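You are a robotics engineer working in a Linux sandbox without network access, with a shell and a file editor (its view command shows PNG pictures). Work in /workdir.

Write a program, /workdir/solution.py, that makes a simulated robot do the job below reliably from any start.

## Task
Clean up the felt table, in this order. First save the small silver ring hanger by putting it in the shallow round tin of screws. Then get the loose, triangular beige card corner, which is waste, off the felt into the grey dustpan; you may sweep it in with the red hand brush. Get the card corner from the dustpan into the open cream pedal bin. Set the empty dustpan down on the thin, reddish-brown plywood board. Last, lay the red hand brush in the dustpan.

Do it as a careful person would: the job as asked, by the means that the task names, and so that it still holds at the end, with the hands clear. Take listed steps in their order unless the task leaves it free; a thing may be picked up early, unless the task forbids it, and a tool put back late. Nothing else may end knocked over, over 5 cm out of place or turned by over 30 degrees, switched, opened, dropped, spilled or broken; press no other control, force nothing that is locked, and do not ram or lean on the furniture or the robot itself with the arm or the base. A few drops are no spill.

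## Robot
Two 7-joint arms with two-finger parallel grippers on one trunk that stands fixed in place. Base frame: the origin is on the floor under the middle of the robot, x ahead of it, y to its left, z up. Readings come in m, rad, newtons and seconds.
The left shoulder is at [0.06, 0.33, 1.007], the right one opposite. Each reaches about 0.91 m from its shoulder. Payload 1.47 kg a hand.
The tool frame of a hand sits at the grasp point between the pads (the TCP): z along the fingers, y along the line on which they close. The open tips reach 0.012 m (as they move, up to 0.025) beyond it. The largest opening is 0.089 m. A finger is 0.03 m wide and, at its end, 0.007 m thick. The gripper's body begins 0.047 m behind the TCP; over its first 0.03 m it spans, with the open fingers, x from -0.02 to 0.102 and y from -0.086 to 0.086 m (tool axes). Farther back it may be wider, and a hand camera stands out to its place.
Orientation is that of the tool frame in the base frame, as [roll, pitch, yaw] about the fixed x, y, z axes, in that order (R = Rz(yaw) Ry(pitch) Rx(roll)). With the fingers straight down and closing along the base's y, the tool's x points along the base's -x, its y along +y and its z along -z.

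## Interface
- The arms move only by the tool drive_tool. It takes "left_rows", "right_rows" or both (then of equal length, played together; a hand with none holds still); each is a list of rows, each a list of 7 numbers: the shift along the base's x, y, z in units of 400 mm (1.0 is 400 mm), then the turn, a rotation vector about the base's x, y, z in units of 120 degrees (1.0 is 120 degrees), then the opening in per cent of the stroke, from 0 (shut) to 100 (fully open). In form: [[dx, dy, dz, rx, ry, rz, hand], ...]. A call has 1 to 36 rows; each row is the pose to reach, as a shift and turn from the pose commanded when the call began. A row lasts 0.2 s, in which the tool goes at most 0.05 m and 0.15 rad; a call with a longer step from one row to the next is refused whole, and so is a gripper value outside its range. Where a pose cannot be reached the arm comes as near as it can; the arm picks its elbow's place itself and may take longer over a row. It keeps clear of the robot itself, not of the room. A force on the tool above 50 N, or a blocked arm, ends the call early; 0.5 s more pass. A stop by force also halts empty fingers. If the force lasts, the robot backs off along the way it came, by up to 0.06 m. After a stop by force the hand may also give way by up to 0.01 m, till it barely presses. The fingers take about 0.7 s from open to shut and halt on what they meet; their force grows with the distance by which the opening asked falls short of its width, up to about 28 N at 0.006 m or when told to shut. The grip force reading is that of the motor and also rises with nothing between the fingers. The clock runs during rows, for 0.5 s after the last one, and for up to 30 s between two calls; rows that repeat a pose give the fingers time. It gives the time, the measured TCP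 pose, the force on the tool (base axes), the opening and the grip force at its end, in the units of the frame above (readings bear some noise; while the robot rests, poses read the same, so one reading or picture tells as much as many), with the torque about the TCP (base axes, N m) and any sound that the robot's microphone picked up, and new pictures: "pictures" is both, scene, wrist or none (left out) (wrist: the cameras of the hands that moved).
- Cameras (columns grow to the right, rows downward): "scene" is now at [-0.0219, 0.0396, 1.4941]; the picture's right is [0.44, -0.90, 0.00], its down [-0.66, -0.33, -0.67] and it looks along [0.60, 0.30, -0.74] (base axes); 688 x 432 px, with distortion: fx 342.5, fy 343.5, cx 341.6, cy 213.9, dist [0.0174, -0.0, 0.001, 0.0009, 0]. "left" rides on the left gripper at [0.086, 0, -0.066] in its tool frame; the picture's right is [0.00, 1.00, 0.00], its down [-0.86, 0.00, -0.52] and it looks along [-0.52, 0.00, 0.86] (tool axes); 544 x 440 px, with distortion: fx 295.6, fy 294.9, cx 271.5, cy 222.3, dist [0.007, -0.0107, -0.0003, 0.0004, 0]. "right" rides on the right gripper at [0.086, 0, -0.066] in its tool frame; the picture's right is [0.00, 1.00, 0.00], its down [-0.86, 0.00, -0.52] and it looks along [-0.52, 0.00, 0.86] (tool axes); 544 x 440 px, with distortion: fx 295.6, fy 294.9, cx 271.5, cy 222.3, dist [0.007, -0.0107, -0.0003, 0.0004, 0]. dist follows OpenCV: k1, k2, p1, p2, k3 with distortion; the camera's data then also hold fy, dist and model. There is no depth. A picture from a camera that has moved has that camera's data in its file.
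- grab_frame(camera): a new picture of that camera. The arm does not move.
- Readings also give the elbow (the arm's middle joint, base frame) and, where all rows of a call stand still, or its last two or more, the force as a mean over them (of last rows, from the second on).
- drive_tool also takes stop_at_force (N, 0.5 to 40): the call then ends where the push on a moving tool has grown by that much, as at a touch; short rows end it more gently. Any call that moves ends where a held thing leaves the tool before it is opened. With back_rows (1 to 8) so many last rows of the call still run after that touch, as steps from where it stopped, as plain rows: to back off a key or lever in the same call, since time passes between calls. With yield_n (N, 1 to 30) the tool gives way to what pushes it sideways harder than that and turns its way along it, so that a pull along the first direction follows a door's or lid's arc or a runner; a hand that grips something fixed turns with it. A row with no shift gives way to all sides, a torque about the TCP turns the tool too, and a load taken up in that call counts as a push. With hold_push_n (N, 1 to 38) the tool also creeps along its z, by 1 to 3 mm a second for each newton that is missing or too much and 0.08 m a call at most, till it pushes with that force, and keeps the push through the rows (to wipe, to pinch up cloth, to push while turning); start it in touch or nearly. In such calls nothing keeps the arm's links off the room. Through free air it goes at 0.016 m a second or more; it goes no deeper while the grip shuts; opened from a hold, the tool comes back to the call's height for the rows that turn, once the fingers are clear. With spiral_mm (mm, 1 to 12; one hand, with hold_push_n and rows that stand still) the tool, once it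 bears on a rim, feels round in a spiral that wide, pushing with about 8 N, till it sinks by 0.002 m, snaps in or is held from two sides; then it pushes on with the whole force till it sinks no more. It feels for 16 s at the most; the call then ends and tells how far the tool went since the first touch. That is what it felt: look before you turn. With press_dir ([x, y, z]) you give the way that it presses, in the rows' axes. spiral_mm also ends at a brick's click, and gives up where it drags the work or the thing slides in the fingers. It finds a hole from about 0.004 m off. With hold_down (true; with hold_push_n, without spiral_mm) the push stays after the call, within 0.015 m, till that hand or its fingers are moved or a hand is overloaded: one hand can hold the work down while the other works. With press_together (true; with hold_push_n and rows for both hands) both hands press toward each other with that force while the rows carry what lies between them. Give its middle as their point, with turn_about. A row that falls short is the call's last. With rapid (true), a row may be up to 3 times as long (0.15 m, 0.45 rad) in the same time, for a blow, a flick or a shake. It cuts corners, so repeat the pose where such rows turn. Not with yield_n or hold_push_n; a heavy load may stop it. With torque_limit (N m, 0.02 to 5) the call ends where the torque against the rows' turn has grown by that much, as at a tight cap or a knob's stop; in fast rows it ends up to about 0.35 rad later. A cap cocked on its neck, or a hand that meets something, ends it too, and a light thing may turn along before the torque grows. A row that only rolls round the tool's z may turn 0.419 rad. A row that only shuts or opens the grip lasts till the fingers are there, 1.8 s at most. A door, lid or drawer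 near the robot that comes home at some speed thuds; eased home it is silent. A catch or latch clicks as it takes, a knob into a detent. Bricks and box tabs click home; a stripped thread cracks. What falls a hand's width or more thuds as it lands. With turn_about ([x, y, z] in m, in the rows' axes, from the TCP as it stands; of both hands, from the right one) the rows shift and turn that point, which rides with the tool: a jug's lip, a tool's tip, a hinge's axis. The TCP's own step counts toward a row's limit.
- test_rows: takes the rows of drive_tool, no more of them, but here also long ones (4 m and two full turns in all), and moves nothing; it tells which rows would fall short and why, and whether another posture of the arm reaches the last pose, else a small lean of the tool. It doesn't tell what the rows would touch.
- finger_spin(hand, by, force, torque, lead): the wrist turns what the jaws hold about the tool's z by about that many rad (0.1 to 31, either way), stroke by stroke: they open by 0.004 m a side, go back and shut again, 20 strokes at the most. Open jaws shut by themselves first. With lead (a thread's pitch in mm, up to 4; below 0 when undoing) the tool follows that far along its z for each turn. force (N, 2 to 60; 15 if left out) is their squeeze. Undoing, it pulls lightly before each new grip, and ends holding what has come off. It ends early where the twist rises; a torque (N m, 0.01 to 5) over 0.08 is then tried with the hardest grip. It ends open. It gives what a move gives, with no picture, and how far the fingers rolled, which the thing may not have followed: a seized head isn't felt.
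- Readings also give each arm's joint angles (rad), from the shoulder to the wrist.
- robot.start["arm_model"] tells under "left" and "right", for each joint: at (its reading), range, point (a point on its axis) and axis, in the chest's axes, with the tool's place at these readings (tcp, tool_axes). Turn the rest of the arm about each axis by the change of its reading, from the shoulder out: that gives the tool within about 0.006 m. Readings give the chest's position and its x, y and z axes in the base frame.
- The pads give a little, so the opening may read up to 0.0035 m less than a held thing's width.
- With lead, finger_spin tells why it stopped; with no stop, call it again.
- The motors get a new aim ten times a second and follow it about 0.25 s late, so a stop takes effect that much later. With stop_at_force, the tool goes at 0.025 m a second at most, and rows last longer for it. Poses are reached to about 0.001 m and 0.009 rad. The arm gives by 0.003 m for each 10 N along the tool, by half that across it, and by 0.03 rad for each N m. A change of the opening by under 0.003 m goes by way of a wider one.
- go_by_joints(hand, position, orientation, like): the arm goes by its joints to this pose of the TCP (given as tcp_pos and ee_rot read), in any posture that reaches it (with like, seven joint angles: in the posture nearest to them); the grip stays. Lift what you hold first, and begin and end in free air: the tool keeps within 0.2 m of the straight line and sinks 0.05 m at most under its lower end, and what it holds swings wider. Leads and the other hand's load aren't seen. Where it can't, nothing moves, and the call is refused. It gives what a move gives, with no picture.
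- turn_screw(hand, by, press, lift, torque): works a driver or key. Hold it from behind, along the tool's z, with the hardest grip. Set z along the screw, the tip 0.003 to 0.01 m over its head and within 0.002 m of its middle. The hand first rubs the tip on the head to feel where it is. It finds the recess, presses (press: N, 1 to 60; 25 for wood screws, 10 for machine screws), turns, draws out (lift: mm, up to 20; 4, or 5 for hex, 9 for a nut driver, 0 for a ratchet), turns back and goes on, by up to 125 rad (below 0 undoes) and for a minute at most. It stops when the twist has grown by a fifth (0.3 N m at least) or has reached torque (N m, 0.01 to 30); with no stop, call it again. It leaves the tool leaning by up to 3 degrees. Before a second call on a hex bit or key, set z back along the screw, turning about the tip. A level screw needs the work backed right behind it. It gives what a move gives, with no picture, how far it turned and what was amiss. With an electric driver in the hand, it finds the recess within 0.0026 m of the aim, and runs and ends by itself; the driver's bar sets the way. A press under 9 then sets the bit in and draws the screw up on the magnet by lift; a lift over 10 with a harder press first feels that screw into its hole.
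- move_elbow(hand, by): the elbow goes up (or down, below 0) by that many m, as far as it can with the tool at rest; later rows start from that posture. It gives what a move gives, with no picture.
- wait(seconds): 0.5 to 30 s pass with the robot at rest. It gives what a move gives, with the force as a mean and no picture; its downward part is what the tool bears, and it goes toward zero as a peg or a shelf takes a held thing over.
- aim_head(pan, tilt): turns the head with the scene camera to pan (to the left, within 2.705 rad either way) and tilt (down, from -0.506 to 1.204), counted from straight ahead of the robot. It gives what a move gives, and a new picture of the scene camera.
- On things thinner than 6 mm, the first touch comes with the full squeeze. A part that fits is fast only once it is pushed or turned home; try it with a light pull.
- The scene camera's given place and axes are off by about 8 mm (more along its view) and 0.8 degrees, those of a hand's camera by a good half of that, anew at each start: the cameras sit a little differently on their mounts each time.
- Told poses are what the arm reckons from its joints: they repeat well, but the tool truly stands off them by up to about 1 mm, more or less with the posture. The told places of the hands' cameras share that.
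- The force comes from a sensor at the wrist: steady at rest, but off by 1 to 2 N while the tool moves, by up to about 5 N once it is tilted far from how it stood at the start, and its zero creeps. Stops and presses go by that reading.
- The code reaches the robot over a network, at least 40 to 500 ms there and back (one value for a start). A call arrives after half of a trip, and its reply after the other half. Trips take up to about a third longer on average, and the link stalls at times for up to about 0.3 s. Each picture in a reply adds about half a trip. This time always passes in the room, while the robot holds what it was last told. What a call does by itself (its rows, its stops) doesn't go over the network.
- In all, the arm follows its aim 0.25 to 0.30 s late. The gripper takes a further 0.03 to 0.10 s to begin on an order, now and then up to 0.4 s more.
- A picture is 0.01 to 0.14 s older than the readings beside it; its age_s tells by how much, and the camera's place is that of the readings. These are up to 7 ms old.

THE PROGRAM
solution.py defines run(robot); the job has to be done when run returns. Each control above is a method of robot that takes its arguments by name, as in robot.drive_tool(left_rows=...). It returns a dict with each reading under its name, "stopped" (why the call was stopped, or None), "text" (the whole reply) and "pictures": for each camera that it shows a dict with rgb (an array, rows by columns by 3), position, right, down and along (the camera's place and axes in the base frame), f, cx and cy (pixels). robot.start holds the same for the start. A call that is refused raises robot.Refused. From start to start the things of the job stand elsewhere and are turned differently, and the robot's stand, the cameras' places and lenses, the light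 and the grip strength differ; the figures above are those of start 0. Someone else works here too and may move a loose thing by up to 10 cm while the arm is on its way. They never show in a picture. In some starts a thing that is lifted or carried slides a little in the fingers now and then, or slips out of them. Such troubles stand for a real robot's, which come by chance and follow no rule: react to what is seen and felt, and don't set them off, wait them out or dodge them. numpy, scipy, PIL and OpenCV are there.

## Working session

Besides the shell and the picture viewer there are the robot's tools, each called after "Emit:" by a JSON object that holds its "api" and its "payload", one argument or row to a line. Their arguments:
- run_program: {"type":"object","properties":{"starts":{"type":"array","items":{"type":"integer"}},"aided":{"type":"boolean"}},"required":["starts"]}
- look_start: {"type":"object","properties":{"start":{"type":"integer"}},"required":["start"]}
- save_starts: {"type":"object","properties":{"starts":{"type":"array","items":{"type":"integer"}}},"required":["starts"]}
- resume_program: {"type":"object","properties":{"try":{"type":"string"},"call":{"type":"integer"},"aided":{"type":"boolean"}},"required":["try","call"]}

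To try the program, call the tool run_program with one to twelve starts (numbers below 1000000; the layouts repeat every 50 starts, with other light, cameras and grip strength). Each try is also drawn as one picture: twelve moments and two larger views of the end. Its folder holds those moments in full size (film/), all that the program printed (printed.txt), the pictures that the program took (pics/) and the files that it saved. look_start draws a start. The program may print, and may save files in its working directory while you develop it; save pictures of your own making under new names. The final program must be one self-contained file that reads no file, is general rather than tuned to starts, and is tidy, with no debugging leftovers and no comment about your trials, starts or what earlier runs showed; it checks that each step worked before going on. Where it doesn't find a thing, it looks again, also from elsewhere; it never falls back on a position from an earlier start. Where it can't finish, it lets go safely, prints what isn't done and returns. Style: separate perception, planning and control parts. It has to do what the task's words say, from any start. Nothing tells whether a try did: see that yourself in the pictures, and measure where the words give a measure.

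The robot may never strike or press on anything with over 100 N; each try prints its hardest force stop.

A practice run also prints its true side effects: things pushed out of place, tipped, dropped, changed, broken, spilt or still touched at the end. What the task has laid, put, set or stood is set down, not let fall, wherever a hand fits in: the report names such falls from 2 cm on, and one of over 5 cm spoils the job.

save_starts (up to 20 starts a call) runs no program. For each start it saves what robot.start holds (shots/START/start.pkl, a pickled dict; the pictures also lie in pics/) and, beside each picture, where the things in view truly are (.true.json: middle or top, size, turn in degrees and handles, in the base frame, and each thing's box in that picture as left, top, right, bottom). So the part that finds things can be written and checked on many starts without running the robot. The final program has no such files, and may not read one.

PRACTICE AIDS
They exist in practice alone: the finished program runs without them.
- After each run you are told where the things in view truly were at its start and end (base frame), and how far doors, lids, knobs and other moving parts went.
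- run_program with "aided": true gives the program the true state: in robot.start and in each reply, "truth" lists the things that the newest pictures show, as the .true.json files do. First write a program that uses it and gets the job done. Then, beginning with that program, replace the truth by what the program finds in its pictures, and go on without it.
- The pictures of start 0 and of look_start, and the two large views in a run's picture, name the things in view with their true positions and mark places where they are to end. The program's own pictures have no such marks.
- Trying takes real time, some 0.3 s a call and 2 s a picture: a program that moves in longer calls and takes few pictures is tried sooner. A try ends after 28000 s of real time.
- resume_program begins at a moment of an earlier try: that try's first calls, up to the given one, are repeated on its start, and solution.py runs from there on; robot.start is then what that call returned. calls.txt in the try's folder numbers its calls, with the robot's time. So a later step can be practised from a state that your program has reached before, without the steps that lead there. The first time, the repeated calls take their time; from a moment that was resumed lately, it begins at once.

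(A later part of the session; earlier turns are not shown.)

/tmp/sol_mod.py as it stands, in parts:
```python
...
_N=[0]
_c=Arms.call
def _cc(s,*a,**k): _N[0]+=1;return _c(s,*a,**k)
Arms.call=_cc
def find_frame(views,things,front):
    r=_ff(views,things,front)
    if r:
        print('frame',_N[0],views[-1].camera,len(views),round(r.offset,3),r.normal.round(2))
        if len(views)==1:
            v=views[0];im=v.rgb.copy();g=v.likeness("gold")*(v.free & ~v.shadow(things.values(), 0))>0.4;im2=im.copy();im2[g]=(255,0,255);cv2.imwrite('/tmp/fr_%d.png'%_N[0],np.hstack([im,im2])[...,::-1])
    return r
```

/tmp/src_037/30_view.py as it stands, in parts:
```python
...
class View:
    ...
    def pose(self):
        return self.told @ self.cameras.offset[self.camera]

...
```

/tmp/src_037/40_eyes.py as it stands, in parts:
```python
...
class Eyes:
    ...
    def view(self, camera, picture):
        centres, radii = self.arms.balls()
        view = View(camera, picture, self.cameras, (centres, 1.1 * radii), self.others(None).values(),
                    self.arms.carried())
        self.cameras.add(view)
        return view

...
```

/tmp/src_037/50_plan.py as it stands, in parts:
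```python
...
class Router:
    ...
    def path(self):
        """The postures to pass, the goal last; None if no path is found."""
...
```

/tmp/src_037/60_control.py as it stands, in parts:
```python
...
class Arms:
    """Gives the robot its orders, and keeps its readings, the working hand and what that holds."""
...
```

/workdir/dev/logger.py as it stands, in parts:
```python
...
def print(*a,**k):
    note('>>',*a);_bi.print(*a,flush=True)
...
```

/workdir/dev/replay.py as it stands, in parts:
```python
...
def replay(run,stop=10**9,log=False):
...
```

Emit:
{"api": "run_program", "payload": {
  "starts": [209,208,217,235,238,231,218,226,227,215,232,214],
  "aided": true
}}

```text
start 209: the program ran to its end; ended at 294 s after 181 calls; force stops 0; side effects: none; picture: runs/037_start209/film.png
truly, at the start (base frame, m): picture hanger middle [0.544, -0.572, 0.807], turned -45.0 degrees; screw tin middle [0.308, -0.901, 0.807], turned 70.0 degrees; card corner middle [0.221, -0.78, 0.813], turned 97.0 degrees; dustpan middle [0.394, -0.553, 0.832], turned -135.0 degrees; pedal bin middle [0.569, -0.251, 0.972], turned 144.0 degrees; plywood backing board middle [0.728, -0.799, 0.802], turned 130.0 degrees; pedal bin lid middle [0.482, -0.37, 1.274], turned to 94.0 degrees (shut 0.0, open 94.0)
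truly, at the end (base frame, m): picture hanger middle [0.312, -0.904, 0.813], turned -83.0 degrees; screw tin middle [0.308, -0.901, 0.807], turned 70.0 degrees; dustpan middle [0.727, -0.793, 0.836], turned 130.0 degrees; pedal bin middle [0.569, -0.251, 0.972], turned 144.0 degrees; plywood backing board middle [0.728, -0.799, 0.802], turned 130.0 degrees; hand brush middle [0.737, -0.729, 0.847], turned -127.0 degrees; pedal bin lid middle [0.482, -0.37, 1.274], turned to 94.0 degrees (shut 0.0, open 94.0)
truly, parts that move: pedal bin lid turns from 0 (shut) to 94 (open) degrees: 94 at the start, 94 to 94 on the way, 94 at the end; pedal turns from 0 (shut) to 6 (open) degrees: -0 at the start, -0 to -0 on the way, -0 at the end; stapler base turns from 170 (shut) to 0 (open) degrees: 0.2 at the start, 0.2 to 0.2 on the way, 0.2 at the end; stapler handle turns from 0 (shut) to 8 (open) degrees: -0 at the start, -0 to -0 on the way, -0 at the end
Trying again: something has moved.
The table is cleaned up.

start 208: the program ran to its end; ended at 260 s after 152 calls; force stops 0; side effects: none; picture: runs/037_start208/film.png
truly, at the start (base frame, m): picture hanger middle [0.539, 0.23, 0.807], turned 0.0 degrees; screw tin middle [0.52, -0.109, 0.807], turned -123.0 degrees; card corner middle [0.389, -0.264, 0.813], turned -59.0 degrees; dustpan middle [0.42, 0.138, 0.832], turned -90.0 degrees; pedal bin middle [0.363, 0.488, 0.972], turned -97.0 degrees; plywood backing board middle [0.825, 0.294, 0.802], turned 112.0 degrees; hand brush middle [0.689, 0.647, 0.839], turned 3.0 degrees; pedal bin lid middle [0.51, 0.469, 1.274], turned to 94.0 degrees (shut 0.0, open 94.0)
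truly, at the end (base frame, m): picture hanger middle [0.525, -0.109, 0.813], turned -51.0 degrees; screw tin middle [0.52, -0.109, 0.807], turned -123.0 degrees; dustpan middle [0.822, 0.293, 0.836], turned 112.0 degrees; pedal bin middle [0.363, 0.488, 0.972], turned -97.0 degrees; plywood backing board middle [0.825, 0.294, 0.802], turned 112.0 degrees; hand brush middle [0.762, 0.36, 0.847], turned -5.0 degrees; pedal bin lid middle [0.51, 0.469, 1.274], turned to 94.0 degrees (shut 0.0, open 94.0)
truly, parts that move: pedal bin lid turns from 0 (shut) to 94 (open) degrees: 94 at the start, 94 to 94 on the way, 94 at the end; pedal turns from 0 (shut) to 6 (open) degrees: -0 at the start, -0 to -0 on the way, -0 at the end; stapler base turns from 170 (shut) to 0 (open) degrees: 0.2 at the start, 0.2 to 0.2 on the way, 0.2 at the end; stapler handle turns from 0 (shut) to 8 (open) degrees: -0 at the start, -0 to -0 on the way, -0 at the end
relay brush direct 4.9 None 1s
The table is cleaned up.

start 217: the program ran to its end; ended at 290 s after 134 calls; force stops 0; side effects: none; picture: runs/037_start217/film.png
truly, at the start (base frame, m): picture hanger middle [0.489, 0.33, 0.807], turned 0.0 degrees; screw tin middle [0.445, -0.064, 0.807], turned 167.0 degrees; card corner middle [0.281, -0.125, 0.813], turned 3.0 degrees; dustpan middle [0.37, 0.238, 0.832], turned -90.0 degrees; pedal bin middle [0.367, 0.601, 0.972], turned 165.0 degrees; plywood backing board middle [0.743, 0.344, 0.802], turned 7.0 degrees; hand brush middle [0.932, 0.649, 0.839], turned 157.0 degrees; pedal bin lid middle [0.328, 0.458, 1.274], turned to 94.0 degrees (shut 0.0, open 94.0)
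truly, at the end (base frame, m): picture hanger middle [0.449, -0.063, 0.813], turned -59.0 degrees; screw tin middle [0.445, -0.064, 0.807], turned 167.0 degrees; dustpan middle [0.739, 0.343, 0.836], turned -173.0 degrees; pedal bin middle [0.367, 0.601, 0.972], turned 165.0 degrees; plywood backing board middle [0.743, 0.344, 0.802], turned 7.0 degrees; hand brush middle [0.725, 0.329, 0.846], turned 139.0 degrees; pedal bin lid middle [0.328, 0.458, 1.274], turned to 94.0 degrees (shut 0.0, open 94.0)
truly, parts that move: pedal bin lid turns from 0 (shut) to 94 (open) degrees: 94 at the start, 94 to 94 on the way, 94 at the end; pedal turns from 0 (shut) to 6 (open) degrees: -0 at the start, -0 to -0 on the way, -0 at the end; stapler base turns from 170 (shut) to 0 (open) degrees: 0.2 at the start, 0.2 to 0.2 on the way, 0.2 at the end; stapler handle turns from 0 (shut) to 8 (open) degrees: -0 at the start, -0 to -0 on the way, -0 at the end
The table is cleaned up.

start 235: the program ran to its end; ended at 243 s after 175 calls; force stops 0; side effects: none; picture: runs/037_start235/film.png
truly, at the start (base frame, m): picture hanger middle [0.489, 0.38, 0.807], turned 0.0 degrees; screw tin middle [0.562, 0.139, 0.807], turned 17.0 degrees; card corner middle [0.434, -0.118, 0.813], turned -95.0 degrees; dustpan middle [0.37, 0.288, 0.832], turned -90.0 degrees; pedal bin middle [0.387, 0.656, 0.972], turned 31.0 degrees; plywood backing board middle [0.872, 0.393, 0.802], turned -2.0 degrees; hand brush middle [0.87, 0.688, 0.839], turned -68.0 degrees
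truly, at the end (base frame, m): picture hanger middle [0.563, 0.143, 0.811], turned -29.0 degrees; screw tin middle [0.562, 0.139, 0.807], turned 17.0 degrees; dustpan middle [0.868, 0.392, 0.836], turned 179.0 degrees; pedal bin middle [0.387, 0.656, 0.972], turned 31.0 degrees; plywood backing board middle [0.872, 0.393, 0.802], turned -2.0 degrees; hand brush middle [0.913, 0.701, 0.818], turned -62.0 degrees; garden painting middle [0.744, 0.908, 1.222], turned 0.0 degrees; pedal middle [0.464, 0.527, 0.839], turned to -0.0 degrees (shut 0.0, open 6.0)
truly, parts that move: pedal turns from 0 (shut) to 6 (open) degrees: -0 at the start, -0 to -0 on the way, -0 at the end; stapler base turns from 170 (shut) to 0 (open) degrees: 0.2 at the start, 0.2 to 0.2 on the way, 0.2 at the end; stapler handle turns from 0 (shut) to 8 (open) degrees: -0 at the start, -0 to -0 on the way, -0 at the end; pedal bin lid turns from 0 (shut) to 94 (open) degrees: 94 at the start, 94 to 94 on the way, 94 at the end
Trying again: the way down is not free.
relay brush direct 4.6 None 0s
Trying again: the fingers did not get hold of the brush.
relay brush direct 12.0 None 0s
Trying again: no hand can take the brush to the dustpan.
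relay brush direct 12.0 None 0s
Trying again: no hand can take the brush to the dustpan.
relay brush direct 12.0 None 0s
Trying again: no hand can take the brush to the dustpan.
relay brush direct 12.0 None 0s
Trying again: no hand can take the brush to the dustpan.
relay brush direct 12.0 None 0s
Trying again: no hand can take the brush to the dustpan.
relay brush direct 12.0 None 0s
Trying again: no hand can take the brush to the dustpan.
relay brush direct 12.0 None 0s
Trying again: no hand can take the brush to the dustpan.
relay brush direct 12.0 None 0s
Trying again: no hand can take the brush to the dustpan.
relay brush direct 12.0 None 0s
Trying again: no hand can take the brush to the dustpan.
relay brush direct 12.0 None 0s
Trying again: no hand can take the brush to the dustpan.
relay brush direct 12.0 None 0s
Trying again: no hand can take the brush to the dustpan.
relay brush direct 12.0 None 0s
Trying again: no hand can take the brush to the dustpan.
relay brush direct 12.0 None 0s
Trying again: no hand can take the brush to the dustpan.
relay brush direct 12.0 None 0s
Trying again: no hand can take the brush to the dustpan.
relay brush direct 12.0 None 0s
Trying again: no hand can take the brush to the dustpan.
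relay brush direct 12.0 None 0s
Stopping: no hand can take the brush to the dustpan, and too much has gone wrong.
Not done: lay the brush in the dustpan.

start 238: the program ran to its end; ended at 226 s after 127 calls; force stops 0; side effects: none; picture: runs/037_start238/film.png
truly, at the start (base frame, m): picture hanger middle [0.539, 0.33, 0.807], turned 0.0 degrees; screw tin middle [0.553, -0.041, 0.807], turned -136.0 degrees; card corner middle [0.27, -0.239, 0.813], turned 93.0 degrees; dustpan middle [0.42, 0.238, 0.832], turned -90.0 degrees; pedal bin middle [0.426, 0.592, 0.972], turned 62.0 degrees; plywood backing board middle [0.75, 0.3, 0.802], turned -90.0 degrees; hand brush middle [0.969, 0.616, 0.839], turned 180.0 degrees; pedal bin lid middle [0.295, 0.661, 1.274], turned to 94.0 degrees (shut 0.0, open 94.0)
truly, at the end (base frame, m): picture hanger middle [0.559, -0.046, 0.813], turned -51.0 degrees; screw tin middle [0.553, -0.041, 0.807], turned -136.0 degrees; dustpan middle [0.747, 0.304, 0.836], turned 91.0 degrees; pedal bin middle [0.426, 0.592, 0.972], turned 62.0 degrees; plywood backing board middle [0.75, 0.3, 0.802], turned -90.0 degrees; hand brush middle [0.794, 0.356, 0.847], turned 179.0 degrees; pedal bin lid middle [0.295, 0.661, 1.274], turned to 94.0 degrees (shut 0.0, open 94.0)
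truly, parts that move: pedal bin lid turns from 0 (shut) to 94 (open) degrees: 94 at the start, 94 to 94 on the way, 94 at the end; pedal turns from 0 (shut) to 6 (open) degrees: -0 at the start, -0 to -0 on the way, -0 at the end; stapler base turns from 170 (shut) to 0 (open) degrees: 0.2 at the start, 0.2 to 0.2 on the way, 0.2 at the end; stapler handle turns from 0 (shut) to 8 (open) degrees: -0 at the start, -0 to -0 on the way, -0 at the end
The table is cleaned up.

start 231: the program ran to its end; ended at 294 s after 173 calls; force stops 0; side effects: none; picture: runs/037_start231/film.png
truly, at the start (base frame, m): picture hanger middle [0.489, 0.38, 0.807], turned 0.0 degrees; screw tin middle [0.562, -0.032, 0.807], turned -23.0 degrees; card corner middle [0.248, -0.146, 0.813], turned 100.0 degrees; dustpan middle [0.37, 0.287, 0.832], turned -90.0 degrees; pedal bin middle [0.34, 0.61, 0.972], turned 0.0 degrees; plywood backing board middle [0.875, 0.459, 0.802], turned -3.0 degrees
truly, at the end (base frame, m): picture hanger middle [0.566, -0.026, 0.811], turned -89.0 degrees; screw tin middle [0.562, -0.032, 0.807], turned -23.0 degrees; dustpan middle [0.884, 0.458, 0.836], turned 176.0 degrees; pedal bin middle [0.34, 0.61, 0.972], turned 0.0 degrees; plywood backing board middle [0.875, 0.459, 0.802], turned -3.0 degrees; hand brush middle [0.876, 0.466, 0.849], turned -134.0 degrees; pedal bin lid middle [0.34, 0.758, 1.274], turned to 94.0 degrees (shut 0.0, open 94.0)
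truly, parts that move: pedal turns from 0 (shut) to 6 (open) degrees: -0 at the start, -0 to -0 on the way, -0 at the end; stapler base turns from 170 (shut) to 0 (open) degrees: 0.1 at the start, 0.1 to 0.1 on the way, 0.1 at the end; stapler handle turns from 0 (shut) to 8 (open) degrees: -0 at the start, -0 to -0 on the way, -0 at the end; pedal bin lid turns from 0 (shut) to 94 (open) degrees: 94 at the start, 94 to 94 on the way, 94 at the end
relay brush direct 4.4 None 1s
The table is cleaned up.

start 218: the program ran to its end; ended at 301 s after 156 calls; force stops 0; side effects: none; picture: runs/037_start218/film.png
truly, at the start (base frame, m): picture hanger middle [0.489, 0.48, 0.807], turned 0.0 degrees; screw tin middle [0.537, 0.093, 0.807], turned -169.0 degrees; card corner middle [0.228, 0.114, 0.813], turned -175.0 degrees; dustpan middle [0.37, 0.388, 0.832], turned -90.0 degrees; pedal bin middle [0.324, 0.745, 0.972], turned 82.0 degrees; plywood backing board middle [0.7, 0.45, 0.802], turned -90.0 degrees; hand brush middle [0.872, 0.75, 0.839], turned -153.0 degrees
truly, at the end (base frame, m): picture hanger middle [0.539, 0.088, 0.813], turned -55.0 degrees; screw tin middle [0.537, 0.093, 0.807], turned -169.0 degrees; dustpan middle [0.694, 0.451, 0.836], turned 91.0 degrees; pedal bin middle [0.324, 0.745, 0.972], turned 82.0 degrees; plywood backing board middle [0.7, 0.45, 0.802], turned -90.0 degrees; hand brush middle [0.713, 0.468, 0.846], turned 136.0 degrees; pedal bin lid middle [0.178, 0.767, 1.274], turned to 94.0 degrees (shut 0.0, open 94.0)
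truly, parts that move: stapler handle turns from 0 (shut) to 8 (open) degrees: -0 at the start, -0 to -0 on the way, -0 at the end; stapler base turns from 170 (shut) to 0 (open) degrees: 0.2 at the start, 0.2 to 0.2 on the way, 0.2 at the end; pedal turns from 0 (shut) to 6 (open) degrees: -0 at the start, -0 to -0 on the way, -0 at the end; pedal bin lid turns from 0 (shut) to 94 (open) degrees: 94 at the start, 94 to 94 on the way, 94 at the end
The table is cleaned up.

start 226: the program ran to its end; ended at 248 s after 140 calls; force stops 0; side effects: none; picture: runs/037_start226/film.png
truly, at the start (base frame, m): picture hanger middle [0.489, 0.38, 0.807], turned 0.0 degrees; screw tin middle [0.482, -0.033, 0.807], turned -19.0 degrees; card corner middle [0.382, -0.156, 0.813], turned -48.0 degrees; dustpan middle [0.37, 0.288, 0.832], turned -90.0 degrees; pedal bin middle [0.387, 0.668, 0.972], turned -102.0 degrees; plywood backing board middle [0.788, 0.427, 0.802], turned -12.0 degrees; hand brush middle [0.766, 0.733, 0.839], turned -23.0 degrees
truly, at the end (base frame, m): picture hanger middle [0.487, -0.035, 0.813], turned -77.0 degrees; screw tin middle [0.482, -0.033, 0.807], turned -19.0 degrees; dustpan middle [0.789, 0.425, 0.836], turned 168.0 degrees; pedal bin middle [0.387, 0.668, 0.972], turned -102.0 degrees; plywood backing board middle [0.788, 0.427, 0.802], turned -12.0 degrees; hand brush middle [0.783, 0.46, 0.846], turned -132.0 degrees; pedal bin lid middle [0.532, 0.637, 1.274], turned to 94.0 degrees (shut 0.0, open 94.0); pedal middle [0.24, 0.699, 0.839], turned to -0.0 degrees (shut 0.0, open 6.0)
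truly, parts that move: stapler base turns from 170 (shut) to 0 (open) degrees: 0.2 at the start, 0.2 to 0.2 on the way, 0.2 at the end; pedal turns from 0 (shut) to 6 (open) degrees: -0 at the start, -0 to -0 on the way, -0 at the end; pedal bin lid turns from 0 (shut) to 94 (open) degrees: 94 at the start, 94 to 94 on the way, 94 at the end; stapler handle turns from 0 (shut) to 8 (open) degrees: -0 at the start, -0 to -0 on the way, -0 at the end
The table is cleaned up.

start 227: the program ran to its end; ended at 279 s after 150 calls; force stops 0; side effects: none; picture: runs/037_start227/film.png
truly, at the start (base frame, m): picture hanger middle [0.489, 0.48, 0.807], turned 0.0 degrees; screw tin middle [0.479, 0.075, 0.807], turned -117.0 degrees; card corner middle [0.214, -0.147, 0.813], turned -161.0 degrees; dustpan middle [0.37, 0.388, 0.832], turned -90.0 degrees; pedal bin middle [0.371, 0.769, 0.972], turned 106.0 degrees; plywood backing board middle [0.7, 0.45, 0.802], turned -90.0 degrees; hand brush middle [0.692, 0.837, 0.839], turned -24.0 degrees
truly, at the end (base frame, m): screw tin middle [0.479, 0.075, 0.807], turned -117.0 degrees; dustpan middle [0.695, 0.446, 0.836], turned 91.0 degrees; pedal bin middle [0.371, 0.769, 0.972], turned 106.0 degrees; plywood backing board middle [0.7, 0.45, 0.802], turned -90.0 degrees; hand brush middle [0.741, 0.493, 0.847], turned -164.0 degrees; pedal bin lid middle [0.229, 0.727, 1.274], turned to 94.0 degrees (shut 0.0, open 94.0)
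truly, parts that move: stapler handle turns from 0 (shut) to 8 (open) degrees: -0 at the start, -0 to -0 on the way, -0 at the end; stapler base turns from 170 (shut) to 0 (open) degrees: 0.2 at the start, 0.2 to 0.2 on the way, 0.2 at the end; pedal turns from 0 (shut) to 6 (open) degrees: -0 at the start, -0 to -0 on the way, -0 at the end; pedal bin lid turns from 0 (shut) to 94 (open) degrees: 94 at the start, 94 to 94 on the way, 94 at the end
Trying again: the dustpan is not where it was.
The table is cleaned up.

start 215: the program ran to its end; ended at 330 s after 198 calls; force stops 0; side effects: none; picture: runs/037_start215/film.png
truly, at the start (base frame, m): picture hanger middle [0.69, 0.18, 0.807], turned 0.0 degrees; screw tin middle [0.713, -0.233, 0.807], turned -109.0 degrees; card corner middle [0.591, -0.409, 0.813], turned -73.0 degrees; dustpan middle [0.57, 0.088, 0.832], turned -90.0 degrees; pedal bin middle [0.513, 0.468, 0.972], turned 167.0 degrees; plywood backing board middle [0.9, 0.15, 0.802], turned -90.0 degrees; hand brush middle [0.809, 0.483, 0.839], turned -139.0 degrees; pedal bin lid middle [0.481, 0.323, 1.274], turned to 94.0 degrees (shut 0.0, open 94.0)
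truly, at the end (base frame, m): picture hanger middle [0.713, -0.238, 0.813], turned -97.0 degrees; screw tin middle [0.713, -0.233, 0.807], turned -109.0 degrees; dustpan middle [0.885, 0.124, 0.836], turned 90.0 degrees; pedal bin middle [0.513, 0.468, 0.972], turned 167.0 degrees; plywood backing board middle [0.9, 0.15, 0.802], turned -90.0 degrees; hand brush middle [0.906, 0.149, 0.846], turned 134.0 degrees; pedal bin lid middle [0.481, 0.323, 1.274], turned to 94.0 degrees (shut 0.0, open 94.0)
truly, parts that move: pedal bin lid turns from 0 (shut) to 94 (open) degrees: 94 at the start, 94 to 94 on the way, 94 at the end; stapler handle turns from 0 (shut) to 8 (open) degrees: -0 at the start, -0 to -0 on the way, -0 at the end; pedal turns from 0 (shut) to 6 (open) degrees: -0 at the start, -0 to -0 on the way, -0 at the end; stapler base turns from 170 (shut) to 0 (open) degrees: 0.2 at the start, 0.2 to 0.2 on the way, 0.2 at the end
relay hanger direct 5.3 left c1.7 g0.6 x0.01 lean 0 roll 0 3s
Trying again: the dustpan is not where it was.
Trying again: something has moved.
The table is cleaned up.

start 232: the program ran to its end; ended at 209 s after 126 calls; force stops 0; side effects: none; picture: runs/037_start232/film.png
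truly, at the start (base frame, m): picture hanger middle [0.489, 0.28, 0.807], turned 0.0 degrees; screw tin middle [0.538, -0.153, 0.807], turned -5.0 degrees; card corner middle [0.42, -0.038, 0.813], turned -28.0 degrees; dustpan middle [0.37, 0.188, 0.832], turned -90.0 degrees; pedal bin middle [0.3, 0.507, 0.972], turned -2.0 degrees; plywood backing board middle [0.764, 0.288, 0.802], turned 78.0 degrees; hand brush middle [0.908, 0.598, 0.839], turned 160.0 degrees; pedal bin lid middle [0.304, 0.655, 1.274], turned to 94.0 degrees (shut 0.0, open 94.0)
truly, at the end (base frame, m): picture hanger middle [0.542, -0.15, 0.813], turned -31.0 degrees; screw tin middle [0.538, -0.153, 0.807], turned -5.0 degrees; card corner middle [0.29, 0.501, 0.837], turned 76.0 degrees; dustpan middle [0.761, 0.29, 0.836], turned 79.0 degrees; pedal bin middle [0.3, 0.507, 0.972], turned -2.0 degrees; plywood backing board middle [0.764, 0.288, 0.802], turned 78.0 degrees; hand brush middle [0.775, 0.308, 0.846], turned 121.0 degrees; pedal bin lid middle [0.304, 0.655, 1.274], turned to 94.0 degrees (shut 0.0, open 94.0); pedal middle [0.296, 0.357, 0.839], turned to -0.0 degrees (shut 0.0, open 6.0)
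truly, parts that move: pedal bin lid turns from 0 (shut) to 94 (open) degrees: 94 at the start, 94 to 94 on the way, 94 at the end; pedal turns from 0 (shut) to 6 (open) degrees: -0 at the start, -0 to -0 on the way, -0 at the end; stapler base turns from 170 (shut) to 0 (open) degrees: 0.2 at the start, 0.2 to 0.2 on the way, 0.2 at the end; stapler handle turns from 0 (shut) to 8 (open) degrees: -0 at the start, -0 to -0 on the way, -0 at the end
The table is cleaned up.

start 214: the program ran to its end; ended at 487 s after 331 calls; force stops 0; side effects: none; picture: runs/037_start214/film.png
truly, at the start (base frame, m): picture hanger middle [0.489, 0.48, 0.807], turned 0.0 degrees; screw tin middle [0.442, 0.097, 0.807], turned -27.0 degrees; card corner middle [0.401, -0.086, 0.813], turned -57.0 degrees; dustpan middle [0.37, 0.388, 0.832], turned -90.0 degrees; pedal bin middle [0.335, 0.726, 0.972], turned -172.0 degrees; plywood backing board middle [0.773, 0.507, 0.802], turned -106.0 degrees; hand brush middle [0.82, 0.846, 0.839], turned -155.0 degrees; pedal bin lid middle [0.356, 0.58, 1.274], turned to 94.0 degrees (shut 0.0, open 94.0)
truly, at the end (base frame, m): picture hanger middle [0.449, 0.096, 0.813], turned -30.0 degrees; screw tin middle [0.442, 0.097, 0.807], turned -27.0 degrees; dustpan middle [0.776, 0.507, 0.836], turned 74.0 degrees; pedal bin middle [0.335, 0.726, 0.972], turned -172.0 degrees; plywood backing board middle [0.773, 0.507, 0.802], turned -106.0 degrees; hand brush middle [0.837, 0.539, 0.847], turned 164.0 degrees; pedal bin lid middle [0.356, 0.58, 1.274], turned to 94.0 degrees (shut 0.0, open 94.0); stapler base middle [0.897, 0.257, 0.802], turned to 0.2 degrees (shut 170.0, open 0.0); rag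 middle [0.809, 0.154, 0.825], its own corners [[0.789, 0.196, 0.803], [0.896, 0.218, 0.809], [0.874, 0.061, 0.842], [0.759, 0.129, 0.8]], 42% lying open; cardboard strip middle [0.67, 0.157, 0.801], turned -90.0 degrees
truly, parts that move: pedal bin lid turns from 0 (shut) to 94 (open) degrees: 94 at the start, 94 to 94 on the way, 94 at the end; stapler handle turns from 0 (shut) to 8 (open) degrees: -0 at the start, -0 to -0 on the way, -0 at the end; stapler base turns from 170 (shut) to 0 (open) degrees: 0.2 at the start, 0.2 to 0.2 on the way, 0.2 at the end; pedal turns from 0 (shut) to 6 (open) degrees: -0 at the start, -0 to -0 on the way, -0 at the end; cardboard flap turns from 150 (shut) to 0 (open) degrees: -0 at the start, -0 to -0 on the way, -0 at the end
Trying again: the way down is not free.
Trying again: the way down is not free.
The table is cleaned up.
```

```bash
cd /workdir && awk '/relay brush direct 4.6/{f=1} f' runs/037_start235/log.txt | cut -c1-210 | head -42; echo ------; awk '/relay brush direct 4.8/{f=1} f' runs/036_start135/log.txt | cut -c1-210 | head -18; grep -B3 "relay brush direct 4.[68]" runs/037_start235/log.txt runs/036_start135/log.txt | cut -c1-120
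```

```text
>> relay brush direct 4.6 None 0s
===== take brush None
108  176.2 drive l p[0.832 0.273 0.954] w0.0460 g0 F[-0.5 -0.1 -0.1] 
  route 2 0.03 [0.074 0.037] 0.1s
109  177.5 go_by l p[0.835 0.307 0.973] w0.0460 g0 F[-0.4  0.3  0.3] 
110  179.0 go_by l p[0.843 0.415 0.953] w0.0460 g0 F[-0.3 -0.1  0. ] 
111  180.5 go_by l p[0.839 0.521 0.96 ] w0.0460 g0 F[-0.5  0.  -0.1] 
112  181.8 go_by l p[0.82  0.619 0.995] w0.0464 g0 F[-0.3  0.4 -0.1] 
113  183.1 go_by l p[0.794 0.693 1.056] w0.0460 g0 F[-0.2  0.2 -0.2] 
114    0.0 grab_ left
  find brush 10/-1
115  190.9 drive l p[0.808 0.696 0.888] w0.0460 g0 F[-0.3  0.1 -0.3] 
116    0.0 grab_ left
  find brush 3/-0
117  194.1 drive l p[0.85  0.718 0.865] w0.0464 g0 F[-0.2  0.2 -0.1] 
118  196.3 drive l p[0.85  0.718 0.864] w0.0000 g21 F[-0.4  0.1 -0.3]  [brush (0.913, 0.701, 0.818, -62.0, 90) rel[0.055 0.016 0.056]]
119  197.5 drive l p[0.85  0.718 0.864] w0.0460 g0 F[-0.1  0.2  0. ] 
120  200.5 drive l p[0.795 0.691 1.056] w0.0460 g0 F[-0.1  0.1 -0.3] 
  vantage [0.868 0.684 0.838] 0.45 left 0.1s
121  201.8 drive l p[0.795 0.692 1.056] w0.0888 g0 F[0.  0.2 0. ] 
  route 3 0.03 [0.035 0.046] 0.1s
122  203.3 go_by l p[0.841 0.575 1.122] w0.0888 g0 F[-0.1  0.1  0. ] 
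123  204.5 go_by l p[0.791 0.619 1.152] w0.0888 g0 F[-0.1  0.1  0. ] 
124  205.8 go_by l p[0.736 0.655 1.173] w0.0888 g0 F[-0.3  0.   0. ] 
125  207.1 go_by l p[0.675 0.682 1.187] w0.0888 g0 F[ 0.2  0.2 -0.1] 
126  208.0 go_by l p[0.689 0.66  1.147] w0.0888 g0 F[-0.2  0.2 -0.3] 
127    0.0 grab_ left
  find brush** 43/-1
>> Trying again: the fingers did not get hold of the brush.
  transfer None 0.3s
  transfer None 0.1s
>> relay brush direct 12.0 None 0s
  vantage [0.908 0.7   0.818] 0.45 left 0.1s
128  210.0 drive l p[0.689 0.659 1.147] w0.0888 g0 F[-0.5  0.  -0.1] 
129  211.1 go_by l p[0.763 0.592 1.128] w0.0888 g0 F[-0.3 -0.1  0.1] 
130    0.0 grab_ left
>> Trying again: no hand can take the brush to the dustpan.
  transfer None 0.1s
  transfer None 0.2s
>> relay brush direct 12.0 None 0s
  vantage [0.908 0.699 0.818] 0.45 left 0.2s
131  212.4 drive l p[0.763 0.592 1.127] w0.0888 g0 F[-0.3  0.2 -0.2] 
------
>> relay brush direct 4.8 None 0s
===== take brush None
101  164.9 drive l p[0.835 0.273 0.954] w0.0460 g0 F[-0.1  0.1 -0.3] 
  route 2 0.03 [0.072 0.028] 0.1s
102  166.3 go_by l p[0.834 0.311 0.957] w0.0460 g0 F[ 0.  -0.1 -0.3] 
103  167.5 go_by l p[0.841 0.412 0.931] w0.0460 g0 F[ 0.3  0.5 -0.1] 
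104  168.7 go_by l p[0.844 0.5   0.942] w0.0460 g0 F[0.4 0.4 0. ] 
105  169.8 go_by l p[0.848 0.565 0.985] w0.0460 g0 F[ 0.1  0.2 -0.3] 
106  171.0 go_by l p[0.855 0.593 1.056] w0.0460 g0 F[ 0.9  0.3 -0.1] 
107    0.0 grab_ left
  find brush 5/2
108  180.7 drive l p[0.803 0.706 0.888] w0.0460 g0 F[ 0.9  0.6 -0.5] 
109    0.0 grab_ left
  find brush 2/-2
110  183.8 drive l p[0.849 0.723 0.865] w0.0460 g0 F[0.5 0.7 0.2] 
111  185.9 drive l p[0.849 0.723 0.865] w0.0221 g28 F[2.6 0.6 1.5]  [brush (0.875, 0.69, 0.839, -56.0, 27) rel[-0.039 -0.017  0.024]]
112  189.0 drive l p[0.857 0.593 1.056] w0.0221 g28 F[ 1.2  0.3 -2.3]  [brush (0.884, 0.562, 1.028, -54.0, 27) rel[-0.039 -0.017  0.026]]
===== put brush dustpan
runs/037_start235/log.txt-  find dustpan 4/-0
runs/037_start235/log.txt-  transfer left c4.6 g0.8 x-0.04 lean 63 roll -62 3.2s
runs/037_start235/log.txt-  transfer None 0.2s
runs/037_start235/log.txt:>> relay brush direct 4.6 None 0s
--
runs/036_start135/log.txt-  find dustpan 5/0
runs/036_start135/log.txt-  transfer left c4.8 g0.8 x-0.04 lean 62 roll 62 2.5s
runs/036_start135/log.txt-  transfer None 0.2s
runs/036_start135/log.txt:>> relay brush direct 4.8 None 0s
```

```bash
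cd /workdir && awk '/=====|>>/{print n": "$0} /^ *[0-9]+ +[0-9.]+ /{n=$1}' runs/037_start214/log.txt | cut -c1-100; grep -c "route" runs/037_start214/log.txt; grep "route\|REFUSED" runs/037_start214/log.txt | cut -c1-100 | head -40
```

```text
12: ===== take hanger None
21: ===== put hanger tin
29: ===== look hanger None
30: ===== take card None
39: ===== put card dustpan
48: ===== look card None
49: ===== take card None
57: ===== put card bin
70: >> Trying again: the way down is not free.
70: ===== put card bin
75: >> Trying again: the way down is not free.
75: ===== put card bin
88: ===== look card None
107: ===== take dustpan None
121: ===== put dustpan board
137: ===== look dustpan None
138: ===== look brush None
172: ===== take brush None
191: ===== put brush dustpan
201: ===== look brush None
202: ===== end None None
209: ===== look dustpan None
244: ===== look dustpan None
330: ===== look board None
331: >> The table is cleaned up.
15
  route 4 0.03 [0.037 0.038] 0.8s
  route 2 0.03 [0.057 0.079] 0.1s
  route 4 0.03 [0.08  0.059] 0.8s
  route 3 0.03 [0.045 0.049] 0.3s
  route 3 0.03 [0.08  0.051] 0.3s
  route 5 0.03 [0.03  0.072] 0.4s
  route 3 0.03 [0.051 0.067] 0.3s
  route 2 0.03 [0.07 0.05] 0.3s
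  route 2 0.03 [0.049 0.047] 0.1s
  route 3 0.03 [0.08  0.027] 0.4s
  route 2 0.03 [0.027 0.07 ] 0.3s
  route 3 0.03 [0.078 0.052] 0.8s
  route 2 0.03 [0.073 0.052] 0.2s
  route 4 0.03 [0.051 0.065] 0.9s
  route 2 0.03 [0.066 0.043] 0.1s
```

```bash
cd /workdir && awk '/===== look brush/{n++} n>=2' runs/037_start214/log.txt | grep -v "go_by\|drive\|route" | cut -c1-100 | head -64 | tr '\n' '|' | sed 's/  */ /g'; echo; cat dev/pv.py | cut -c1-250
```

```text
===== look brush None|202 0.0 grab_ left| find brush 3/-0|===== end None None|209 323.2 aim_h | find dustpan NO| DOUBT {'dustpan'}|===== look dustpan None|210 0.0 grab_ left| find dustpan NO|211 325.0 aim_h | find dustpan NO| vantage [0.781 0.519 0.8 ] 0.48 left 0.1s|219 0.0 grab_ left| find dustpan NO| vantage [0.795 0.563 0.8 ] 0.48 left 0.1s|224 0.0 grab_ left| find dustpan NO| vantage [0.827 0.549 0.8 ] 0.48 left 0.1s|229 0.0 grab_ left| find dustpan NO| vantage [0.711 0.574 0.8 ] 0.48 left 0.1s|237 0.0 grab_ left| find dustpan NO| vantage [0.71 0.6 0.8 ] 0.48 left 0.1s|240 0.0 grab_ left| find dustpan NO| vantage [0.9 0.53 0.8 ] 0.48 left 0.1s|244 0.0 grab_ left| find dustpan NO|===== look dustpan None|245 0.0 grab_ left| find board NO| find brush NO| DOUBT {'brush', 'board'}| find dustpan NO|246 367.4 aim_h | find brush 3/-0| find dustpan NO| vantage [0.44 0.1 0.8 ] 0.48 left 0.1s|250 0.0 grab_ left| find dustpan NO| vantage [0.432 0.08 0.8 ] 0.48 left 0.1s|253 0.0 grab_ left| find dustpan NO| vantage [0.405 0.09 0.8 ] 0.48 left 0.1s|257 0.0 grab_ left| find dustpan NO| vantage [0.32 0.88 0.8 ] 0.48 left 0.1s|266 0.0 grab_ left| find dustpan NO| vantage [0.42 0.06 0.8 ] 0.48 left 0.1s|273 0.0 grab_ left| find dustpan NO| vantage [0.293 0.88 0.8 ] 0.48 left 0.1s|282 0.0 grab_ left| find dustpan NO| vantage [ 0.916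 -0.687 0.8 ] 0.48 right 0.1s|301 0.0 grab_ right| find dustpan NO| vantage [ 0.634 -1.025 0.8 ] 0.48 right 0.1s|305 0.0 grab_ right| find dustpan NO| vantage [ 0.228 -1.171 0.8 ] 0.48 right 0.1s|
"pv.py RUN NAME cols scale n1 n2 ...: pictures by log number, with the true place of NAME ringed (last known truth at or after it)"
from logs import *
run,name,cols,scale,*ns=sys.argv[1:];es=entries(run);ims=[];L=[]
for n in ns:
    k=[i for i,e in enumerate(es) if e["n"]>=int(n)][0];e=es[k];p=loadpic(e['file']);im=np.clip(255*(p['rgb']/255.)**.8,0,255).astype(np.uint8)
    t=[x['T'][name] for x in es[k:]+es[k::-1] if name in x['T']]
    if t: u=proj(p,t[0]['centre']);cv2.circle(im,tuple(int(a) for a in u),int(.03*p['f']/np.linalg.norm(p['position']-t[0]['centre']))+5,(0,255,0),1)
    ims.append(im);L.append(n+' '+os.path.basename(e['file'])[:-4])
mont(ims,'/workdir/view/a.png',int(cols),float(scale),L)
```

```bash
cd /workdir/dev && python pv.py 037_start214 dustpan 3 0.8 209 211 219 224 240 244 && awk '/===== look brush/{n++} n>=2' ../runs/037_start214/log.txt | grep -v "go_by\|drive\|route" | cut -c1-100 | tail -12 | tr '\n' '|' | sed 's/  */ /g'
```

```text
327 0.0 grab_ left| find board NO| DOUBT {'board'}| find dustpan NO| vantage [0.858 0.558 0.8 ] 0.48 left 0.1s|330 0.0 grab_ left| find board NO| find dustpan 4/-0|===== look board None|331 0.0 grab_ left| find board 1/0|>> The table is cleaned up.|
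```

View /workdir/view/a.png

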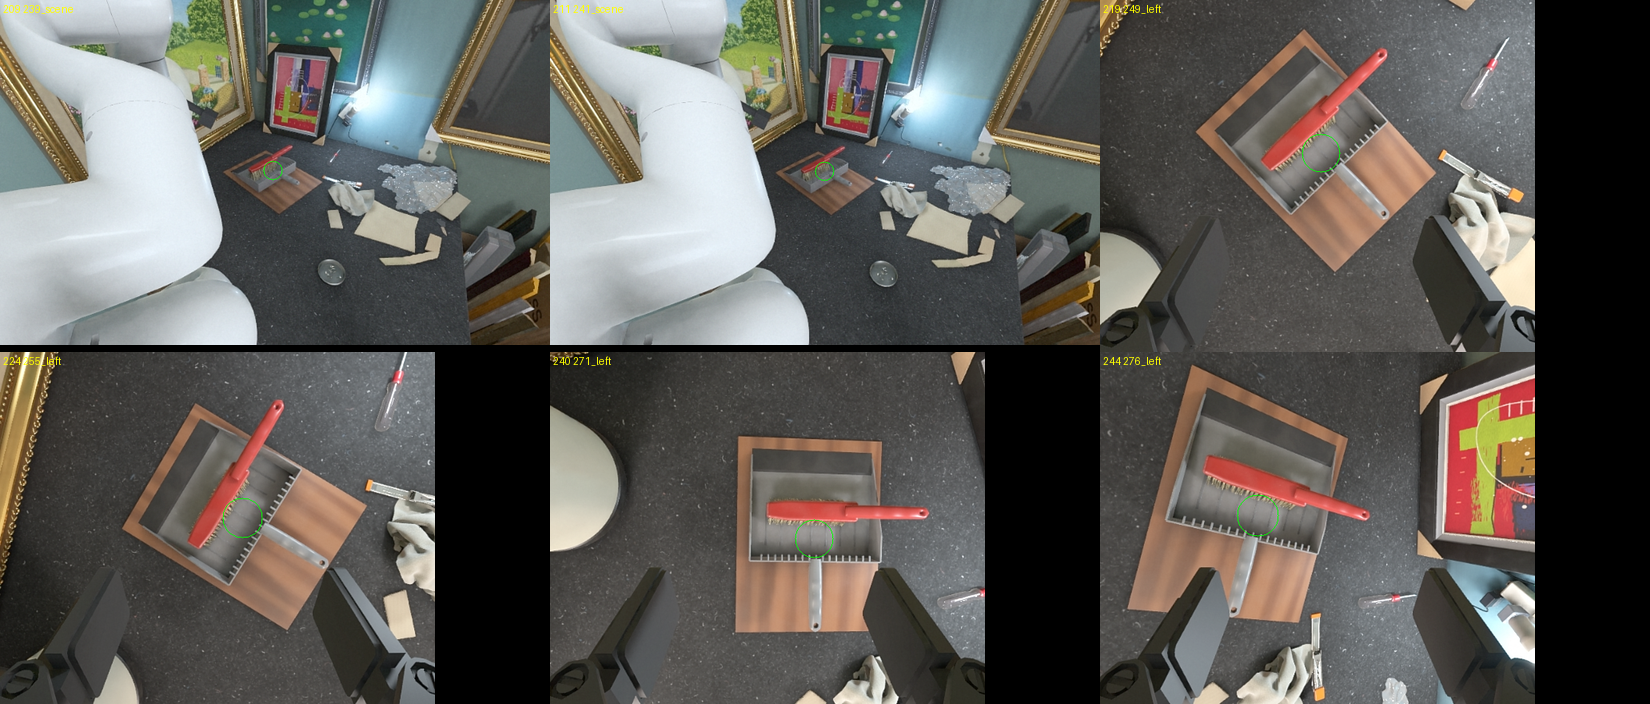

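```bash
cd /workdir/dev && cat > tcnt.py <<'EOF'
"tcnt.py RUN FROM STOP: prints every fit that is judged between two calls"
import sys;sys.path.insert(0,'/workdir/dev')
import replay as R
from common import *
s0=R.src
R.src=lambda: s0()+'''
_N=[0]
_c=Arms.call
def _cc(s,*a,**k): _N[0]+=1;return _c(s,*a,**k)
Arms.call=_cc
_f=fit
def fit(thing,backdrops,others,anchor=None):
    r=_f(thing,backdrops,others,anchor)
    if _N[0]>=%d and r: print(_N[0],[b.view.camera for b in backdrops],r.thing.shape.name,r.thing.pose.p.round(3),round(np.degrees(r.thing.pose.yaw)),np.round(r[2:],2),'anch' if thing.pose is anchor else '')
    return r
'''%int(sys.argv[2])
S,job=R.replay(sys.argv[1],stop=int(sys.argv[3]))
EOF
OMP_NUM_THREADS=1 timeout 550 python tcnt.py 037_start214 200 241 | grep "dustpan\|stopped" | cut -c1-120 | head -50
```

```text
209 ['scene'] dustpan [0.792 0.515 0.804] 74 [0.61 0.93 0.62] anch
209 ['scene'] dustpan [0.952 0.172 0.8  ] -27 [0.72 0.24 1.  ] 
209 ['scene'] dustpan [1.016 0.161 0.8  ] -82 [0.76 0.18 1.  ] 
209 ['scene'] dustpan [0.792 0.515 0.804] 74 [0.61 0.93 0.62] anch
211 ['left', 'scene'] dustpan [0.955 0.184 0.8  ] -27 [0.7  0.29 1.  ] 
211 ['left', 'scene'] dustpan [1.008 0.167 0.8  ] -84 [0.73 0.2  1.  ] 
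211 ['left', 'scene'] dustpan [0.788 0.503 0.804] 68 [0.63 0.92 0.58] anch
219 ['scene', 'left'] dustpan [0.941 0.277 0.8  ] -11 [0.24 0.96 1.  ] 
219 ['scene', 'left'] dustpan [0.93  0.236 0.8  ] -6 [0.3  0.95 1.  ] 
219 ['scene', 'left'] dustpan [0.782 0.525 0.804] 73 [0.51 0.99 0.96] anch
224 ['left', 'left'] dustpan [0.937 0.28  0.8  ] -11 [0.2  1.   0.92] 
224 ['left', 'left'] dustpan [0.964 0.344 0.8  ] 7 [0.13 1.   1.  ] 
224 ['left', 'left'] dustpan [0.782 0.524 0.804] 74 [0.5  1.   0.96] anch
229 ['left', 'left'] dustpan [0.953 0.343 0.8  ] 11 [0.12 1.   1.  ] 
229 ['left', 'left'] dustpan [0.94 0.27 0.8 ] 1 [0.21 1.   0.71] 
229 ['left', 'left'] dustpan [0.781 0.525 0.804] 74 [0.48 1.   0.96] anch
237 ['left', 'left'] dustpan [0.965 0.397 0.8  ] 36 [0.19 1.   0.71] 
237 ['left', 'left'] dustpan [0.961 0.295 0.8  ] 0 [0.22 1.   0.42] 
237 ['left', 'left'] dustpan [0.781 0.525 0.804] 73 [0.47 1.   0.96] anch
240 ['left', 'left'] dustpan [0.977 0.343 0.8  ] -1 [0.21 1.   0.54] 
240 ['left', 'left'] dustpan [0.928 0.423 0.8  ] -18 [0.27 1.   0.83] 
240 ['left', 'left'] dustpan [0.781 0.525 0.804] 73 [0.52 1.   0.96] anch
stopped at (241, 'drive_tool')
```

```bash
cd /workdir/dev && awk '/===== put dustpan board/{f=1} /===== end/{f=0} f' ../runs/037_start214/log.txt | grep -v "go_by\|route\|vantage" | cut -c1-150 | sed 's/  */ /g' | head -60;  OMP_NUM_THREADS=1 timeout 550 python tcnt.py 037_start214 130 209 | grep "dustpan\|stopped" | cut -c1-120 | head -30
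```

```text
===== put dustpan board
130 0.0 grab_ left
 find board NO
131 209.5 aim_h 
 find board 4/-0
132 214.2 drive l p[0.668 0.563 0.878] w0.0032 g25 F[ 0.4 0.3 -2.1] [dustpan (0.776, 0.506, 0.865, 74.0, 1) rel[ 0.027 -0.12 0.007]]
133 0.0 grab_ left
 find board NO
134 215.4 aim_h 
 find board 5/-0
135 218.0 drive l p[0.666 0.564 0.847] w0.0027 g25 F[ 0.6 0.1 -1. ] STOP stopped in row 3 (left hand): the force on the tool changed by as much as w
136 219.7 drive l p[0.667 0.563 0.846] w0.0175 g0 F[ 0.2 -0.1 0.4] 
137 221.5 drive l p[0.666 0.564 0.953] w0.0175 g0 F[0.1 0.1 0.2] 
===== look dustpan None
138 0.0 grab_ left
 find dustpan 3/-0
===== look brush None
139 0.0 grab_ left
 find brush NO
140 223.4 aim_h 
 find brush NO
141 225.5 drive l p[0.666 0.564 0.953] w0.0887 g0 F[0.4 0.2 0.3] 
145 0.0 grab_ left
 find brush NO
146 233.0 drive l p[0.445 0.126 1.187] w0.0887 g0 F[0. 0. 0.1] 
149 0.0 grab_ left
 find brush NO
150 236.9 drive l p[0.438 0.106 1.187] w0.0887 g0 F[ 0. 0.5 -0.4] 
153 0.0 grab_ left
 find brush NO
154 240.7 drive l p[0.445 0.166 1.178] w0.0887 g0 F[0.2 0.4 0. ] 
156 0.0 grab_ left
 find brush NO
157 243.0 drive l p[0.46 0.137 1.178] w0.0887 g0 F[ 0.2 0.6 -0.2] 
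164 0.0 grab_ left
 find brush NO
165 254.3 drive l p[0.145 0.859 1.137] w0.0887 g0 F[ 0.5 -0.3 0.7] 
167 0.0 grab_ left
 find brush NO
168 256.6 drive l p[0.12 0.87 1.137] w0.0887 g0 F[ 0.6 -0.4 0.4] 
172 0.0 grab_ left
 find brush 3/-1
 transfer left c2.1 g0.5 x0.08 lean 58 roll 0 0.6s
===== take brush None
173 262.9 drive l p[0.21 0.869 1.154] w0.0607 g0 F[ 0.5 -0.8 0.2] 
186 0.0 grab_ left
 find brush 4/-1
187 288.1 drive l p[0.745 0.809 0.899] w0.0607 g0 F[ 0.2 -0.2 0.7] 
188 0.0 grab_ left
 find brush 3/-0
189 291.0 drive l p[0.746 0.809 0.859] w0.0607 g0 F[ 0.3 -0.8 0.6] 
190 293.2 drive l p[0.746 0.809 0.859] w0.0360 g28 F[ 0.5 -0.3 1. ] 
191 295.4 drive l p[0.787 0.752 0.974] w0.0360 g28 F[ 0.3 -0.4 -1.3] [brush (0.861, 0.788, 0.954, -155.0, 0) rel[ 0.027 -0.002 0.081]]
===== put brush dustpan
194 0.0 grab_ left
 find dustpan NO
195 300.3 aim_h 
 find dustpan 12/-1
196 304.3 drive l p[0.758 0.561 0.906] w0.0360 g28 F[ 0.5 -0.5 -1.8] [brush (0.836, 0.538, 0.88, 163.0, 3) rel[ 0.021 -0.001 0.083]]
197 0.0 grab_ left
138 ['left'] dustpan [0.773 0.507 0.804] 74 [0.95 1.   0.58] anch
140 ['scene'] dustpan [0.776 0.518 0.804] 74 [0.84 0.97 0.6 ] anch
194 ['left'] dustpan [0.781 0.525 0.804] 74 [0.6 1.  0.5] anch
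195 ['scene'] dustpan [0.777 0.518 0.804] 73 [0.83 0.99 0.61] 
195 ['scene'] dustpan [0.788 0.592 0.804] -10 [0.88 0.8  0.48] 
195 ['scene'] dustpan [0.779 0.518 0.804] 73 [0.83 0.99 0.62] anch
197 ['left'] dustpan [0.782 0.527 0.804] 73 [0.63 1.   0.54] anch
198 ['scene'] dustpan [0.953 0.187 0.8  ] -22 [0.74 0.26 1.  ] 
198 ['scene'] dustpan [0.779 0.518 0.804] 72 [0.81 0.98 0.46] 
198 ['scene'] dustpan [0.781 0.518 0.804] 74 [0.81 0.98 0.46] anch
stopped at (209, 'aim_head')
```

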